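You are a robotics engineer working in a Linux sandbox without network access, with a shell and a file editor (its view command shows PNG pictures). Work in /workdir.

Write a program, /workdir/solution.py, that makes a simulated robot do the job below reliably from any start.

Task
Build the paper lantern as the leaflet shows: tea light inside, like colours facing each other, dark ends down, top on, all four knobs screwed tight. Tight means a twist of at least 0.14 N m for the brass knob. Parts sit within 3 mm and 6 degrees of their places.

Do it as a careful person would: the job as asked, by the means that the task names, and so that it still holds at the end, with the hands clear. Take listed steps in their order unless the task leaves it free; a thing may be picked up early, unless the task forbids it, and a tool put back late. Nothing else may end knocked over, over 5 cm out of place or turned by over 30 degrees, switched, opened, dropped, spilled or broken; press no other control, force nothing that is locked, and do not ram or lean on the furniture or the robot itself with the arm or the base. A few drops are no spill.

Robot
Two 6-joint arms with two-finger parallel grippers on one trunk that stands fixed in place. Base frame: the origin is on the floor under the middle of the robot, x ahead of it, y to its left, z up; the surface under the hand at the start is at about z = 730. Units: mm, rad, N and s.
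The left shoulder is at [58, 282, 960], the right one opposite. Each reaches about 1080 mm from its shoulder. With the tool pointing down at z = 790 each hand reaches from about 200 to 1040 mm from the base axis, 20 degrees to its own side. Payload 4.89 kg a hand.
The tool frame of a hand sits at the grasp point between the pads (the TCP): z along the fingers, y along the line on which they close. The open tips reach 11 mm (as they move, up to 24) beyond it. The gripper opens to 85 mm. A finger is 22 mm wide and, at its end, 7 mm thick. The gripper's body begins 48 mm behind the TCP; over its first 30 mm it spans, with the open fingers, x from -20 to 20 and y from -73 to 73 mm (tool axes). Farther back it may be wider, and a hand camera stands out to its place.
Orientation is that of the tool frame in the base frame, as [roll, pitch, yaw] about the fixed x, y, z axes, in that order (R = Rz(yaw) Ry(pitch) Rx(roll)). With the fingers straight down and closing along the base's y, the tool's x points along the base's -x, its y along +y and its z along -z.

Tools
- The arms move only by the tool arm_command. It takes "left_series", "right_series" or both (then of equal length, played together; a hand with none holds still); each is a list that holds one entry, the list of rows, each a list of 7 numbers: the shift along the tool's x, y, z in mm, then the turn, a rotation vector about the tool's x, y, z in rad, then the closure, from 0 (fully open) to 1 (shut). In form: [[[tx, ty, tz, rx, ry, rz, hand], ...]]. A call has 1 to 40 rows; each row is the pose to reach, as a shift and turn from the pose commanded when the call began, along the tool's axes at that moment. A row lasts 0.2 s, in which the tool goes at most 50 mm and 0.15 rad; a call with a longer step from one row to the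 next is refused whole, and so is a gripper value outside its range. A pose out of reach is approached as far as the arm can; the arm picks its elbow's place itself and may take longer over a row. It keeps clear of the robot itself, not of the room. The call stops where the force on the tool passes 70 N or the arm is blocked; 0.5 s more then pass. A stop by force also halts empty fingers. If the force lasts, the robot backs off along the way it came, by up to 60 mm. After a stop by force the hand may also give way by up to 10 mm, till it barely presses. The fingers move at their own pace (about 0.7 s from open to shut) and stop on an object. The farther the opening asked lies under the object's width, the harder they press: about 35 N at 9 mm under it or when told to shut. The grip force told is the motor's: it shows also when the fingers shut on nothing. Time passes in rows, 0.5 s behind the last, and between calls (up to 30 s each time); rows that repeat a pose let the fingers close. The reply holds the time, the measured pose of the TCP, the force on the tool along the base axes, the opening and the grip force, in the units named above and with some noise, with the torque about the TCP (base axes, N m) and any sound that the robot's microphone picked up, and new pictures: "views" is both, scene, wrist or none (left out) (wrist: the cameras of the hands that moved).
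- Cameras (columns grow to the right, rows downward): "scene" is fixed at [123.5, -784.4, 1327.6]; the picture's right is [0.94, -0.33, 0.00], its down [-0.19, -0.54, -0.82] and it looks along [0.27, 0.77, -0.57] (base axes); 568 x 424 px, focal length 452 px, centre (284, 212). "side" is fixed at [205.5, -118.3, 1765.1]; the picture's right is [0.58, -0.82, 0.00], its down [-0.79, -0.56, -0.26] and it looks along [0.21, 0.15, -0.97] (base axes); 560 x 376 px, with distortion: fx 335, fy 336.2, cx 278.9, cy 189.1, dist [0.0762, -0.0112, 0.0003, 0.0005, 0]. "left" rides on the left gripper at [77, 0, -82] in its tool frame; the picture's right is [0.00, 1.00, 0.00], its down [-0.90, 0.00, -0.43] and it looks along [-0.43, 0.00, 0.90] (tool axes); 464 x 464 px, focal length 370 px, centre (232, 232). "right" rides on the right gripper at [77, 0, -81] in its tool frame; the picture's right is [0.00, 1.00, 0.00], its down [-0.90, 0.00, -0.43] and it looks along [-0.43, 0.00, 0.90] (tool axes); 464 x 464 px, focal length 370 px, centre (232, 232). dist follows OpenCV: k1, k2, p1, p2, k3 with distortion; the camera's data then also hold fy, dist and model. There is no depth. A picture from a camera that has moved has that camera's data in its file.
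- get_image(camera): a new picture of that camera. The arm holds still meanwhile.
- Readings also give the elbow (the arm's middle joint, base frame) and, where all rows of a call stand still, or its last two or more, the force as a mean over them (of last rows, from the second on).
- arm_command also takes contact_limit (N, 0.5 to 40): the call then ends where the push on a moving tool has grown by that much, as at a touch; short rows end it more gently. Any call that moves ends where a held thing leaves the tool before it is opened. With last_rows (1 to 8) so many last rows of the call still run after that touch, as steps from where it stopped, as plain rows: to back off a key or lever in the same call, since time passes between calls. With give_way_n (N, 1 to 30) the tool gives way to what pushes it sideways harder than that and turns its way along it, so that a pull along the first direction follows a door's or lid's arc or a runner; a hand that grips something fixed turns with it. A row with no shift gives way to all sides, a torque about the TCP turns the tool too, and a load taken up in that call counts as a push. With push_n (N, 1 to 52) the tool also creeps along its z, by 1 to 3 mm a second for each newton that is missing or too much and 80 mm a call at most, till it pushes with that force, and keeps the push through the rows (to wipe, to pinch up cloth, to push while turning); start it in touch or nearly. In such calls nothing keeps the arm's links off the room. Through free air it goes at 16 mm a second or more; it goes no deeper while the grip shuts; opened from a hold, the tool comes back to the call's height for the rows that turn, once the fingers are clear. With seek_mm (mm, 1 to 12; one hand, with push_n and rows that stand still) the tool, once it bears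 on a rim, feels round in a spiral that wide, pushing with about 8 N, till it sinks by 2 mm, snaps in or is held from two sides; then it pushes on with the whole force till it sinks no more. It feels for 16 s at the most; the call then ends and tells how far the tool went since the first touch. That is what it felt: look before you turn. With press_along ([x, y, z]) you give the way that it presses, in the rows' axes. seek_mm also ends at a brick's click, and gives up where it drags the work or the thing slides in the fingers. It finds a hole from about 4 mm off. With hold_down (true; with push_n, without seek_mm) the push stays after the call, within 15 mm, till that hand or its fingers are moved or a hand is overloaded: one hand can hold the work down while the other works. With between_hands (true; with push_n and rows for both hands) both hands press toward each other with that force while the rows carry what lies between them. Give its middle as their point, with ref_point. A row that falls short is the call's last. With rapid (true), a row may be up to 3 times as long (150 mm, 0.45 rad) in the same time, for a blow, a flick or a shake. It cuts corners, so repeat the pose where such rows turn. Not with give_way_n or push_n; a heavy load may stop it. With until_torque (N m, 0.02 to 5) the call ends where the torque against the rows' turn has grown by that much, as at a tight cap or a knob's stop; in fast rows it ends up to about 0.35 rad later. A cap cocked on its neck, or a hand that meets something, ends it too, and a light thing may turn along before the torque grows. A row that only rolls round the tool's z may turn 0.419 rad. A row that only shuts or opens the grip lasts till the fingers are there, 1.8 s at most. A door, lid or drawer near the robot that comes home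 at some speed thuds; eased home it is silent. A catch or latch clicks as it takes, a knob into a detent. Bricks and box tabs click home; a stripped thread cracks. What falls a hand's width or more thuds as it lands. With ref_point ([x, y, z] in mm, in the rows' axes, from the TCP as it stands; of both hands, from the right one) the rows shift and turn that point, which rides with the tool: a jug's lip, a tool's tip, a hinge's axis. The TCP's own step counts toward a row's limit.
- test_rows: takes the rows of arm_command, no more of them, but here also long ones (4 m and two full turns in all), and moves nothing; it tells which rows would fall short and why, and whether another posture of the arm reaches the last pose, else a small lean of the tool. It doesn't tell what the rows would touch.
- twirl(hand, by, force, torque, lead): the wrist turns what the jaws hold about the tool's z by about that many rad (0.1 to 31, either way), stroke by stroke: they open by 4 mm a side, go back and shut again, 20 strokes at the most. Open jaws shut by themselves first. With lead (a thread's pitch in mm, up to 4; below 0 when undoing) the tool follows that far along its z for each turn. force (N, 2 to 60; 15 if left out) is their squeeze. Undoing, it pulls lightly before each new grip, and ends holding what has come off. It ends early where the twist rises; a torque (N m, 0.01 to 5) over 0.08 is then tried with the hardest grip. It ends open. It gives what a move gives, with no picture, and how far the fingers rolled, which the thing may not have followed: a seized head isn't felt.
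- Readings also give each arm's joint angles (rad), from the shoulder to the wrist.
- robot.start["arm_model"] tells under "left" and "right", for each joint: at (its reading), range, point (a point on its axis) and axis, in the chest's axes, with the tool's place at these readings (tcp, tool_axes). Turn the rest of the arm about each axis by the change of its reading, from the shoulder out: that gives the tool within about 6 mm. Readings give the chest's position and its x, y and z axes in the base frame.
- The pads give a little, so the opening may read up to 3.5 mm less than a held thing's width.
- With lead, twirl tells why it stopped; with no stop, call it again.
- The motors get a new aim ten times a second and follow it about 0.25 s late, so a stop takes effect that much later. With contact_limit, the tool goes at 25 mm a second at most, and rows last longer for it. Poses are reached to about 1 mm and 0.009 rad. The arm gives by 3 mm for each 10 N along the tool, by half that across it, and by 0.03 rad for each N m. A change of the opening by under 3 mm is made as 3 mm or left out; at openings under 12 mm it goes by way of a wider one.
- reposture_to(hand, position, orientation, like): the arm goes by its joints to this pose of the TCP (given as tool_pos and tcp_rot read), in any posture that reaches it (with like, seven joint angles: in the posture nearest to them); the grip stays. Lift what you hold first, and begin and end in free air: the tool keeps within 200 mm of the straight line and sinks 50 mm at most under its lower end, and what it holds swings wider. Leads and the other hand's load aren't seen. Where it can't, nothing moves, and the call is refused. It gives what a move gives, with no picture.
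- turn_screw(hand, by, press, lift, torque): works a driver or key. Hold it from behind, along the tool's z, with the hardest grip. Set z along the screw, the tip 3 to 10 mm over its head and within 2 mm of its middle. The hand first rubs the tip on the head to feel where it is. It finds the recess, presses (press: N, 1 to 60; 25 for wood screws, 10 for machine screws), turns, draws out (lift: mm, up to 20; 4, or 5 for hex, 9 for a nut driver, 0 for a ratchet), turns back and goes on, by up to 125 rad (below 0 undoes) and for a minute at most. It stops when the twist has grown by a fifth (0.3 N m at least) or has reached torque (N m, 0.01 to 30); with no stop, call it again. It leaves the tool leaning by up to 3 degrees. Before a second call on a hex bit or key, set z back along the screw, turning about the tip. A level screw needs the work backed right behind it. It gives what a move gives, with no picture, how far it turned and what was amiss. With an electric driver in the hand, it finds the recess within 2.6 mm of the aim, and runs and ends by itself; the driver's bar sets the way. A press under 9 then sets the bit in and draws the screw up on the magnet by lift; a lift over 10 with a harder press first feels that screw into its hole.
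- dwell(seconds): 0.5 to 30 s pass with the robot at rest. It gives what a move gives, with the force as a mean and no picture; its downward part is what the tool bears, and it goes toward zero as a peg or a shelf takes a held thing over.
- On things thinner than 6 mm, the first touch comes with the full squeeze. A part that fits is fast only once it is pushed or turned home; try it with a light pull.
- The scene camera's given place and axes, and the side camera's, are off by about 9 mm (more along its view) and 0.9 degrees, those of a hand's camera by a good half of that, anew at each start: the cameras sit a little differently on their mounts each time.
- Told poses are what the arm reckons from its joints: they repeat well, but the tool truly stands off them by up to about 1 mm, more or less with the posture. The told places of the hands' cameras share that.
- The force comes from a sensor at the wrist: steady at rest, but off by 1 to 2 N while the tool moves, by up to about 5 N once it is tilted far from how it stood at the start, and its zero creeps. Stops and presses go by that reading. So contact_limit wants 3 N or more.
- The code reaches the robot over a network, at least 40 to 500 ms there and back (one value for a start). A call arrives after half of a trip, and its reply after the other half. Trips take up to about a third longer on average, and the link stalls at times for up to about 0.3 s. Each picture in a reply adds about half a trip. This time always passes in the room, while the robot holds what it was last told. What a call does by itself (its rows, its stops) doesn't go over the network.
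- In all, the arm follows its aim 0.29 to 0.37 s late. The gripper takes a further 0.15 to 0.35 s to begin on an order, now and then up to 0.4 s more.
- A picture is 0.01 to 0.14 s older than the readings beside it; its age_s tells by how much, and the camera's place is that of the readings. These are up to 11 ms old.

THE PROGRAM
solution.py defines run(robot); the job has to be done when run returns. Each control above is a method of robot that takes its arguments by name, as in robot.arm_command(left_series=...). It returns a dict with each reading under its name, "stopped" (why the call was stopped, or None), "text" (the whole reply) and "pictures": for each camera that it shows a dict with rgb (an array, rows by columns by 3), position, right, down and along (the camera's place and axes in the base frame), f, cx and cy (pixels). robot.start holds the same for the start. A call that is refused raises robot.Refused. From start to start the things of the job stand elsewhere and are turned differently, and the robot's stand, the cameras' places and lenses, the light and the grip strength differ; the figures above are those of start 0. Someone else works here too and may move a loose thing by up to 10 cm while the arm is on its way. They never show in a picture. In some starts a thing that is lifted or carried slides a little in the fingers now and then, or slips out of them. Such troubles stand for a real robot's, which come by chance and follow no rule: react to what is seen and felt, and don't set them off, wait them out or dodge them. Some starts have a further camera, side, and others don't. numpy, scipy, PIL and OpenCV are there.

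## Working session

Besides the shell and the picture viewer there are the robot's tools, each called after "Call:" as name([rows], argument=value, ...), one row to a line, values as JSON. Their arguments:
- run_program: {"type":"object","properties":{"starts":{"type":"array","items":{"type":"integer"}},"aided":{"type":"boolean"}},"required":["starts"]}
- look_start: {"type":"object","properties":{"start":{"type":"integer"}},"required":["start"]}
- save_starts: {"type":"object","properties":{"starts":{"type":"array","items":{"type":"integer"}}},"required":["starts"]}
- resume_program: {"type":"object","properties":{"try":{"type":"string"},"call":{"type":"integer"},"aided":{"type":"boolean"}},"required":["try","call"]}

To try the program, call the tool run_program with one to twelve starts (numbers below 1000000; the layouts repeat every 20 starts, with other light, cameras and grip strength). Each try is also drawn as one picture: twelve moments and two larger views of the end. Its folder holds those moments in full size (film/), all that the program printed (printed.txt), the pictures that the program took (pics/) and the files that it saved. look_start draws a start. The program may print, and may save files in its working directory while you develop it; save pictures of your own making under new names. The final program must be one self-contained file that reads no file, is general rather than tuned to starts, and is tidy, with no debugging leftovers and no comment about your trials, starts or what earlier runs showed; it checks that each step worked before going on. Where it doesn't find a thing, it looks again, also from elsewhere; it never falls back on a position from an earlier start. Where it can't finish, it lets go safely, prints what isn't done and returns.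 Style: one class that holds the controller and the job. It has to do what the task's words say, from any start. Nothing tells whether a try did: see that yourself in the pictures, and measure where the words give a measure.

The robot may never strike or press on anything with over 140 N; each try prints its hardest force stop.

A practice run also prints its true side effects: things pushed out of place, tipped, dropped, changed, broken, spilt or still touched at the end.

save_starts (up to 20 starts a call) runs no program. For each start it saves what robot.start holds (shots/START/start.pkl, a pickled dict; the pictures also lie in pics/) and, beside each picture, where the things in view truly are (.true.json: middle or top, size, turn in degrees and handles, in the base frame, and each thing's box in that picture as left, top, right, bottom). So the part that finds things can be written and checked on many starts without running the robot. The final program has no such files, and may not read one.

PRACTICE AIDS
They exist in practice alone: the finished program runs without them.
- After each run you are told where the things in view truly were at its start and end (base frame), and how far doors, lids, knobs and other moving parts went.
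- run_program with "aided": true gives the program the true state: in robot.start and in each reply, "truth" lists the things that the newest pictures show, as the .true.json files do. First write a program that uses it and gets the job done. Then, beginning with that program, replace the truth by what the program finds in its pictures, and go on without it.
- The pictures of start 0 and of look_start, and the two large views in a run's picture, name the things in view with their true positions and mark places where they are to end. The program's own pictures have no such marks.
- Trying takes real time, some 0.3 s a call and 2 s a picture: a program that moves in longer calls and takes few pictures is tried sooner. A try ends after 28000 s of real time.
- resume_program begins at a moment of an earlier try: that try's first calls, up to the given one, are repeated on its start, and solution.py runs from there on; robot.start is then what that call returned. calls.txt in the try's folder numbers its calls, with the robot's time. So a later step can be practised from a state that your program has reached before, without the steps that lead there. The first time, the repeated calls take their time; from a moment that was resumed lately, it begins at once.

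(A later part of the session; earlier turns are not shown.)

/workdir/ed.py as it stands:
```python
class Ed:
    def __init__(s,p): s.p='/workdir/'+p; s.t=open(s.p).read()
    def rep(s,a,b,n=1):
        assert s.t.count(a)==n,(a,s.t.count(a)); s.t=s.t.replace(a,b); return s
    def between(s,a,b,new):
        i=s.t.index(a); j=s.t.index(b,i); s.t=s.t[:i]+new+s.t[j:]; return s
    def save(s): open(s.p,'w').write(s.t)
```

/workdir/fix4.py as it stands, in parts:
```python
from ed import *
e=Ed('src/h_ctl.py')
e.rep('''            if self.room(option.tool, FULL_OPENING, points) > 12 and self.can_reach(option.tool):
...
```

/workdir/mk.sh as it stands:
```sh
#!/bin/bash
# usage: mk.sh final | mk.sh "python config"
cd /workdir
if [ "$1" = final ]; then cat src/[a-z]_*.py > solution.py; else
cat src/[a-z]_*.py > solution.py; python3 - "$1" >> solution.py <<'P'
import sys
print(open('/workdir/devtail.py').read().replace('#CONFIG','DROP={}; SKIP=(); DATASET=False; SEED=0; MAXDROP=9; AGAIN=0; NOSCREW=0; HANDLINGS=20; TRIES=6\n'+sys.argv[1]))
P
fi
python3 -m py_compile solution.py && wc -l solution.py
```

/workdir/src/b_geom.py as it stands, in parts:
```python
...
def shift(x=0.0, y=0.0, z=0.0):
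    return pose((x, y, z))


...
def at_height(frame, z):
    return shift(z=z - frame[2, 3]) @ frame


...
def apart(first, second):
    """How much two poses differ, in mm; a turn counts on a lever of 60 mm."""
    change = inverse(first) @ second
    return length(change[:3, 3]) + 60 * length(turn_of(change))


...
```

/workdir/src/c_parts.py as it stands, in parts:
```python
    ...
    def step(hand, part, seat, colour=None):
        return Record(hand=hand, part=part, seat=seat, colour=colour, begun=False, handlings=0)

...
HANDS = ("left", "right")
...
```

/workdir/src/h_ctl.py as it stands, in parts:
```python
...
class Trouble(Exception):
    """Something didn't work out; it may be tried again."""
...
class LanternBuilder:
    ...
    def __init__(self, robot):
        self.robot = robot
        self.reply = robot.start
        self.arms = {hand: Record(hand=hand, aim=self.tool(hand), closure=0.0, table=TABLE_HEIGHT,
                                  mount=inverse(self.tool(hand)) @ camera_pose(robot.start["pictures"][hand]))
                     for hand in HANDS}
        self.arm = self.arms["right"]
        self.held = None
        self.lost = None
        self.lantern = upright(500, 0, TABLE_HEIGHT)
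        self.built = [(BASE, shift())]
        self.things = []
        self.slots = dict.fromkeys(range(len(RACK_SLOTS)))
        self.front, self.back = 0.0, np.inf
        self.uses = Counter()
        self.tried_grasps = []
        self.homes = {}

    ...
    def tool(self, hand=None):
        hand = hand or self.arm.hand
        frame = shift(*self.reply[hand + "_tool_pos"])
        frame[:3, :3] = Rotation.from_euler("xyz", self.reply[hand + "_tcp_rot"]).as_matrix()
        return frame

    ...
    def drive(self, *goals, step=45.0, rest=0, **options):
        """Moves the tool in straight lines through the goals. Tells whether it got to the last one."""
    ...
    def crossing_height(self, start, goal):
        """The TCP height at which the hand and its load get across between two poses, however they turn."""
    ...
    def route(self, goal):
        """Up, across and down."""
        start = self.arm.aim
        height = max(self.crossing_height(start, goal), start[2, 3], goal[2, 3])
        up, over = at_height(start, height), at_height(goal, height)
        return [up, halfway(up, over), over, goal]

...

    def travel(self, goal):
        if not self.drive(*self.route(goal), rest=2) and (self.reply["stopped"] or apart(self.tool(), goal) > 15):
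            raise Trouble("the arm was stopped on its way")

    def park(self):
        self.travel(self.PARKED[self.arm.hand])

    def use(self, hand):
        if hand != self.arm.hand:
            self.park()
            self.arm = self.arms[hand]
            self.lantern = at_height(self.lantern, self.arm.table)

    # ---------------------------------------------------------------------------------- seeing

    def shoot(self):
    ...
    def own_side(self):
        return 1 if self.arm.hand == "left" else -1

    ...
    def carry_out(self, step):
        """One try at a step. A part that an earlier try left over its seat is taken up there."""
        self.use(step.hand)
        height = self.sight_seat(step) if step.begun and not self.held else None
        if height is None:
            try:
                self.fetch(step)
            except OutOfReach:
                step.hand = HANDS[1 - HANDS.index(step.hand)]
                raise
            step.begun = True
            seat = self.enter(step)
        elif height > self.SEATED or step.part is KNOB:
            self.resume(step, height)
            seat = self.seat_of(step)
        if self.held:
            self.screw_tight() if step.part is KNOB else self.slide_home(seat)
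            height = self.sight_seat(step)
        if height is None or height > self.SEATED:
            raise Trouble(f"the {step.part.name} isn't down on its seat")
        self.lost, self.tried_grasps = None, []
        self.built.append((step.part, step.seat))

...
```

View /workdir/v/a.png

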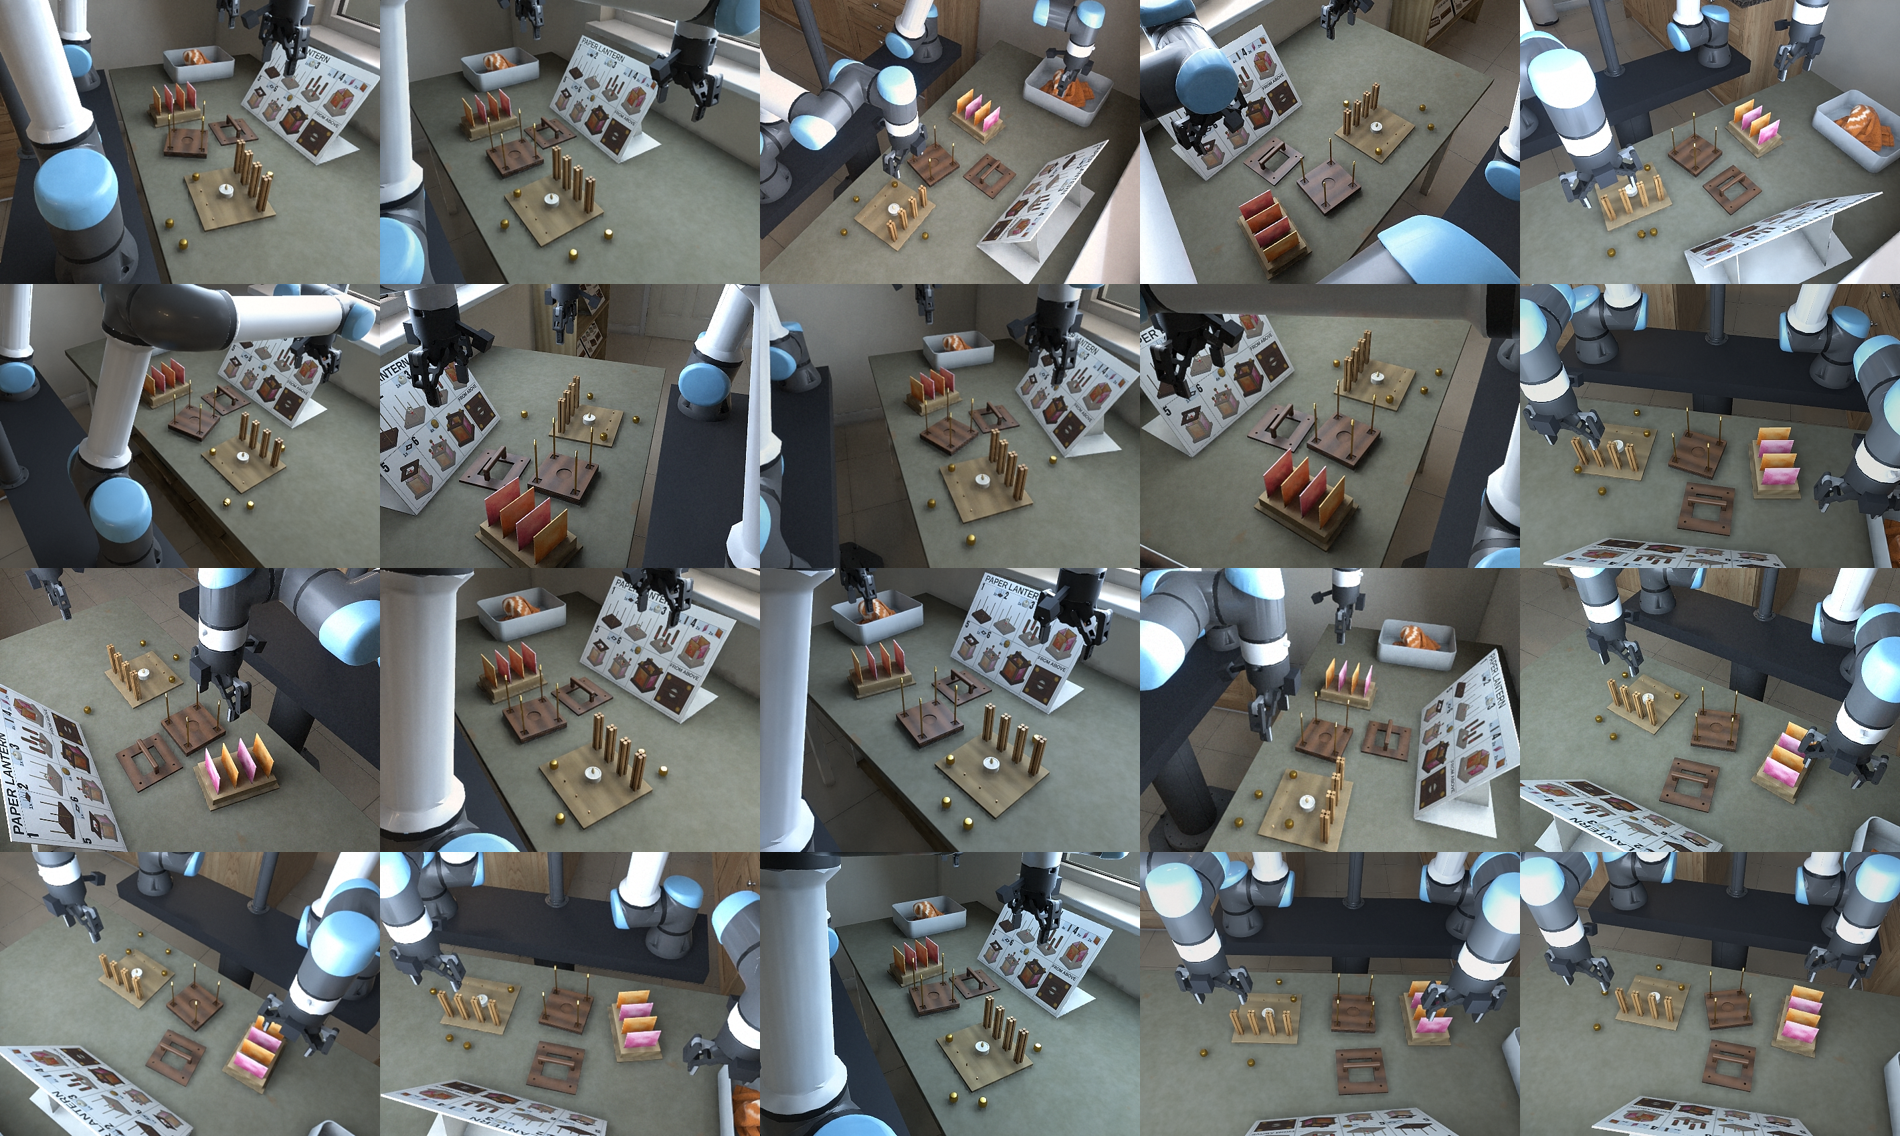

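```bash
cd /workdir && grep -n "HANDS" src/*.py && python - <<'E'
from ed import Ed
e=Ed('src/h_ctl.py')
e.rep('''        height = max(self.crossing_height(start, goal), start[2, 3], goal[2, 3])
        up, over = at_height(start, height), at_height(goal, height)
''','''        height = max(self.crossing_height(start, goal), start[2, 3])
        up, over = at_height(start, height), at_height(goal, max(height, goal[2, 3]))
''')
e.rep('''    def travel(self, goal):
        if not self.drive(*self.route(goal), rest=2) and (self.reply["stopped"] or apart(self.tool(), goal) > 15):
            raise Trouble("the arm was stopped on its way")
''','''    def travel(self, goal):
        arrived = self.drive(*self.route(goal), rest=2)
        if "meet the other arm" in self.reply["text"]:
            self.make_way()
            arrived = self.drive(*self.route(goal), rest=2)
        if not arrived and (self.reply["stopped"] or apart(self.tool(), goal) > 15):
            raise Trouble("the arm was stopped on its way")

    def make_way(self):
        """Moves the parked hand farther out."""
        working, held = self.arm, self.held
        self.arm, self.held = self.arms[OTHER_HAND[working.hand]], None
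        self.drive(shift(y=170 * self.own_side()) @ self.PARKED[self.arm.hand], rest=2)
        self.arm, self.held = working, held
''')
e.rep('step.hand = HANDS[1 - HANDS.index(step.hand)]','step.hand = OTHER_HAND[step.hand]')
e.rep('for hand in HANDS}','for hand in OTHER_HAND}')
e.save()
E
sed -n 1,219p src/c_parts.py
```

```text
src/c_parts.py:144:HANDS = ("left", "right")
src/h_ctl.py:30:                     for hand in HANDS}
src/h_ctl.py:854:                step.hand = HANDS[1 - HANDS.index(step.hand)]


# --------------------------------------------------------------------------------------- parts
# A part's frame has its origin in the middle of its foot and z up. A part that is handled also has:
# width (between the fingers, along its y), waist (the height at which the fingers aim), grip (the
# TCP's height when it is taken from above), height, and peek (where it is held, from its seat and
# with y outward, so that the camera sees both it and the seat).

TABLE_HEIGHT = 730.0
CORNERS = [(50, 50), (50, -50), (-50, 50), (-50, -50)]
BASE_HEIGHT, SOCKET_FLOOR, ROD_HEIGHT = 22.0, 17.0, 144.5
POST_HEIGHT, PANEL_HEIGHT, PLATE_HEIGHT, HANDLE_HEIGHT = 110.0, 104.0, 8.0, 46.0
LIGHT_HEIGHT, KNOB_HEIGHT, BOARD_HEIGHT, RACK_HEIGHT = 17.0, 21.5, 8.0, 36.0
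WALL_HEIGHT = SOCKET_FLOOR + POST_HEIGHT
SLOT_PITCH = 45.0
RACK_SLOTS = [shift(0, (k - 1.5) * SLOT_PITCH, BOARD_HEIGHT) for k in range(4)]
PANEL_SPANS = (PANEL_HEIGHT, 88.0)
THREAD_PITCH = 0.8


def base_model():
    face = [rectangle(68, 68, BASE_HEIGHT, trim=3), circle(20, BASE_HEIGHT, count=32),
            *(rectangle(9.8, 9.8, BASE_HEIGHT, at, step=4, trim=1.5) for at in CORNERS)]
    rod = [(2.3, BASE_HEIGHT), (2.3, ROD_HEIGHT - 15), (2.5, ROD_HEIGHT - 1.3), (1.2, ROD_HEIGHT)]
    blocks = [block(68, 68, 0, SOCKET_FLOOR), *(block(1.5, 1.5, SOCKET_FLOOR, ROD_HEIGHT - 1, at) for at in CORNERS)]
    return model(face, [lathe(rod, at) for at in CORNERS], blocks, name="base")


def light_model():
    blocks = [*(block(*half, 0, LIGHT_HEIGHT) for half in ((17, 8), (13, 13), (8, 17))), block(3, 3, 0, 35)]
    return model([circle(19, LIGHT_HEIGHT, count=48)], [lathe([(19, 0), (19, LIGHT_HEIGHT)])], blocks,
                 period=0, shade=0.8,
                 name="tea light", width=38.0, grip=30.0, waist=11.0, height=LIGHT_HEIGHT, peek=(0, 0, 170))


def post_model():
    quarter = [(8.8, 1.75), (8.8, 8.8), (1.75, 8.8), (1.75, 4.9), (-1.75, 4.9)]
    ring = np.vstack([apply(spin(z=k * np.pi / 2), [(x, y, 0) for x, y in quarter]) for k in range(4)])
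    ring = np.vstack([ring, ring[:1]])
    head = [path(ring + (0, 0, POST_HEIGHT), 1.5, 0.7), circle(3.25, POST_HEIGHT)]
    sides = [path([(x, y, 0), (x, y, POST_HEIGHT)], 6, 2) for x, y, _ in ring[:-1] if max(abs(x), abs(y)) > 8]
    blocks = [block(4.9, 4.9, 0, POST_HEIGHT),
              *(block(3.52, 3.52, 0, POST_HEIGHT, 0.1055 * np.array(at)) for at in CORNERS)]
    return model([*head, *sides, path(ring, 1.5, 0.7)], blocks=blocks, marks=head,
                 name="post", width=17.6, grip=100.0, waist=90.0, height=POST_HEIGHT, peek=(0, 0, 160))


def panel_model():
    head = [path([(-44, y, PANEL_HEIGHT), (44, y, PANEL_HEIGHT)], 2.5) for y in (-1.15, 1.15)]
    rest = [path([(-44, y, PANEL_HEIGHT), (-44, y, 0), (44, y, 0), (44, y, PANEL_HEIGHT)], 4) for y in (-1.15, 1.15)]
    ends = [path([(x, -1, z), (x, 1, z)], 0.3, 0.4) for x in (-44, 44) for z in (0, PANEL_HEIGHT)]
    return model([*head, *rest, *ends], blocks=[block(44, 1.15, 0, PANEL_HEIGHT)], marks=head, period=np.pi,
                 name="panel", width=2.3, grip=94.0, waist=85.0, height=PANEL_HEIGHT, peek=(0, 27, 145))


def top_model():
    face = [rectangle(68, 68, PLATE_HEIGHT, trim=3), rectangle(36, 36, PLATE_HEIGHT, trim=3),
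            *(circle(3.05, PLATE_HEIGHT, at) for at in CORNERS)]
    ring = circle(1, 0, count=24)[:, :2]
    bar = [(x, y, HANDLE_HEIGHT - 7 + z) for x in (-49, 49) for y, z in 4.6 * np.sign(ring.round(6)) + 2.4 * ring]
    blocks = [block(51, 6, HANDLE_HEIGHT - 13, HANDLE_HEIGHT - 1),
              *(block(7, 7, PLATE_HEIGHT, HANDLE_HEIGHT - 13, (x, 0)) for x in (-43, 43)),
              *(block(16, 68, 0, PLATE_HEIGHT, (x, 0)) for x in (-52, 52)),
              *(block(68, 16, 0, PLATE_HEIGHT, (0, y)) for y in (-52, 52))]
    return model(face, [np.array(bar)], blocks, [*face, rectangle(51, 7, HANDLE_HEIGHT - 4, trim=3)], np.pi,
                 name="top", width=14.0, grip=44.0, waist=38.0, height=HANDLE_HEIGHT, peek=(30, 0, 40))


def knob_model():
    collar, body = lathe([(7, 0), (7, 3.2)]), lathe([(7.6, 3), (10.6, 6), (10.6, 15.5), (6.9, KNOB_HEIGHT)])
    ribs = [(9.2, 4.6, -0.8), *((10.6, z, 0) for z in np.arange(7.5, 15, 1.5)), (9.8, 16.8, 0.55), (8.6, 18.7, 0.55)]
    flutes = [spin(z=turn) @ shift(radius, 0, z) @ spin(y=-slope)
              for turn in np.arange(60) * np.pi / 30 for radius, z, slope in ribs]
    return model([circle(6.8, KNOB_HEIGHT, count=20), circle(6.8, 0, count=20)], [collar, body],
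                 [block(7.2, 7.2, 4, 17), block(4.8, 4.8, 0, KNOB_HEIGHT)], period=0,
                 flutes=np.array(flutes), resting_tilts=(1.03, 1.53, 2.13), shade=0.6,
                 name="knob", width=21.0, grip=28.0, waist=11.0, height=KNOB_HEIGHT, peek=(25, 0, 44))


def holder_model():
    pegs = [block(2, 2, 0, top, (x, y)) for x in (-75, -25, 25, 75) for y, top in ((62, 38), (-65, 14))]
    return model([rectangle(99.6, 94.8, BOARD_HEIGHT, trim=3)], blocks=[block(99.6, 94.8, 0, BOARD_HEIGHT), *pegs],
                 period=np.pi, name="post holder", height=BOARD_HEIGHT)


def rack_model():
    faces = [rectangle(64.8, 95, BOARD_HEIGHT, trim=3), rectangle(55, 85, RACK_HEIGHT, trim=3)]
    return model(faces, blocks=[block(64.8, 95, 0, BOARD_HEIGHT), block(55, 85, 0, RACK_HEIGHT)],
                 period=np.pi, name="panel rack", height=RACK_HEIGHT)


BASE, LIGHT, POST, PANEL, TOP = base_model(), light_model(), post_model(), panel_model(), top_model()
KNOB, HOLDER, RACK = knob_model(), holder_model(), rack_model()
LARGE = (RACK, HOLDER, TOP)


def rack_with(slots):
    """The rack with panels in these slots."""
    return assembly([(RACK, shift()), *((PANEL, RACK_SLOTS[slot]) for slot in slots)], np.pi)


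def loose(part, frame, colour=None, fallen=False, slot=None):
    return Record(part=part, frame=frame, colour=colour, fallen=fallen, slot=slot)


def middle_of(part, frame):
    return apply(frame, (0, 0, part.height / 2))


def head_of(part):
    """The part as far as it shows from above."""
    return Record(**{**vars(part), "edges": part.marks})


def turned_over(part, frame):
    return frame @ shift(z=part.height) @ spin(y=np.pi)


def stands(frame):
    return frame[2, 2] > 0.99


def panel_edges(frame):
    """Frames in the middles of a panel's head, one side, foot and other side, with z pointing outward."""
    middle = frame @ shift(z=PANEL_HEIGHT / 2)
    return [middle @ spin(y=k * np.pi / 2) @ shift(z=PANEL_SPANS[k % 2] / 2) for k in range(4)]


def leaflet():
    """The steps in their order: which hand brings which part to which seat in the base's frame."""
    def step(hand, part, seat, colour=None):
        return Record(hand=hand, part=part, seat=seat, colour=colour, begun=False, handlings=0)

    sides = [(-1, "orange"), (0, "pink"), (1, "orange"), (2, "pink")]
    return [step("right", LIGHT, shift(z=SOCKET_FLOOR)),
            *(step("right", POST, shift(*at, SOCKET_FLOOR)) for at in CORNERS),
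            *(step("left", PANEL, spin(z=k * np.pi / 2) @ shift(0, 50, BASE_HEIGHT), colour) for k, colour in sides),
            step("left", TOP, upright(0, 0, WALL_HEIGHT, np.pi / 2)),
            *(step("right", KNOB, shift(*at, WALL_HEIGHT + PLATE_HEIGHT)) for at in CORNERS)]


# ------------------------------------------------------------------------------------ the hand

HANDS = ("left", "right")
FULL_OPENING = 85.0
FINGER_HALF_WIDTH = 11.0
CAMERA_PLACE = np.array([77.0, 0.0, -82.0])
CAMERA_LEAN = 0.445
STAND = np.array([block(3, 560, 720, 800, (160, 0))])


def hand_down(x, y, z, yaw=0.0, lean=0.0):
    """A tool pose with the fingers down. At yaw 0 the camera is on the robot's side; a positive
    lean tips the wrist away from the camera's side."""
    return upright(x, y, z, yaw) @ spin(y=np.pi + lean)


def hand_yaw(tool):
    return np.arctan2(-tool[0, 1], tool[1, 1])


def halfway(first, second):
    """The tool pose between two others that turns the wrist the way that it can."""
    tilts = [turn_of(inverse(hand_down(0, 0, 0, hand_yaw(tool))) @ tool) for tool in (first, second)]
    level = hand_down(*(first[:3, 3] + second[:3, 3]) / 2, (hand_yaw(first) + hand_yaw(second)) / 2)
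    return level @ pose(turn=np.mean(tilts, axis=0))


def viewpoint(target, distance, yaw=0.0, lean=CAMERA_LEAN):
    """The tool pose from which the camera has target in the middle of its picture, this far away."""
    along = np.array([-np.sin(CAMERA_LEAN), 0, np.cos(CAMERA_LEAN)])
    return hand_down(*target, yaw, lean) @ shift(*-(CAMERA_PLACE + distance * along))


def tip_depth(opening):
    """How far the finger tips reach beyond the TCP."""
    return np.sqrt(57.0 ** 2 - (opening / 2 - 6.3) ** 2) - 33.0


def finger_blocks(opening):
    tip = tip_depth(opening)
    return np.array([block(half_x, half_y, low, high, (0, side * (opening / 2 + half_y - 0.5)))
                     for side in (-1, 1)
                     for half_x, half_y, low, high in ((12, 4.5, tip - 39, tip + 1), (10, 8, tip - 39, tip - 5),
                                                       (19, 16, -90, tip - 37))])


def hand_blocks(opening):
    """Fingers, body, camera with its bracket, and the arm's last link."""
    return np.array([*finger_blocks(opening), block(20, 65, -105, -48), block(48, 40, -200, -85, (-9, 0)),
                     block(50, 15, -115, -72, (52, 0)), block(70, 70, -330, -200)])


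def wrist_solid(tool, side):
    """The two links that lead from the forearm to the hand; side is 1 for the left arm and -1 for the right one."""
    frame = shift(*apply(tool, (0, 0, -242)))
    x, y = frame[:2, 3] - (60, 420 * side)
    across = spin(z=np.arctan2(y, x) + side * np.arcsin(134 / max(np.hypot(x, y), 134)))[:3, 1]
    inward = unit(np.cross(across, tool[:3, 2]))
    frame[:3, :3] = np.column_stack([inward, across, np.cross(inward, across)])
    return frame, np.array([block(100, 45, -45, 45, (55, 0)), block(45, 110, -45, 45, (100, 70 * side))])


def bite_room(tool, width, depth):
    """How far the finger tips may reach past a point that lies depth above a floor."""
    slant = np.abs(tool[2, :3])
    return (depth - 1.5 - FINGER_HALF_WIDTH * slant[0] - (width / 2 + 16) * slant[1]) / slant[2]


def setback(part, bite):
    """The shift from a part's waist to the TCP, so that the finger tips reach at most bite past the waist."""
    return shift(z=-max(part.grip - part.waist, tip_depth(part.width) - bite))


def clearance(frame, blocks, points):
    """The least distance, up to 15 mm, from the blocks to the points."""
    local = apply(inverse(frame), points)
    near = np.all((local > blocks.min(axis=(0, 1)) - 15) & (local < blocks.max(axis=(0, 1)) + 15), axis=1)
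    return min(gap(shift(), blocks, local[near]), 15.0)
```

```bash
cd /workdir && python - <<'E'
from ed import Ed
Ed('src/c_parts.py').rep('HANDS = ("left", "right")','OTHER_HAND = {"left": "right", "right": "left"}').save()
E
./mk.sh final && python lint.py && cp solution.py final_v4.py
```

```text
2095 solution.py
unused globals []
Record unused methods []
Trouble unused methods []
OutOfReach unused methods []
LanternBuilder unused methods ['__init__']
unused record fields []
stored never read []
drive UNDEFINED ['step', 'rest']
```

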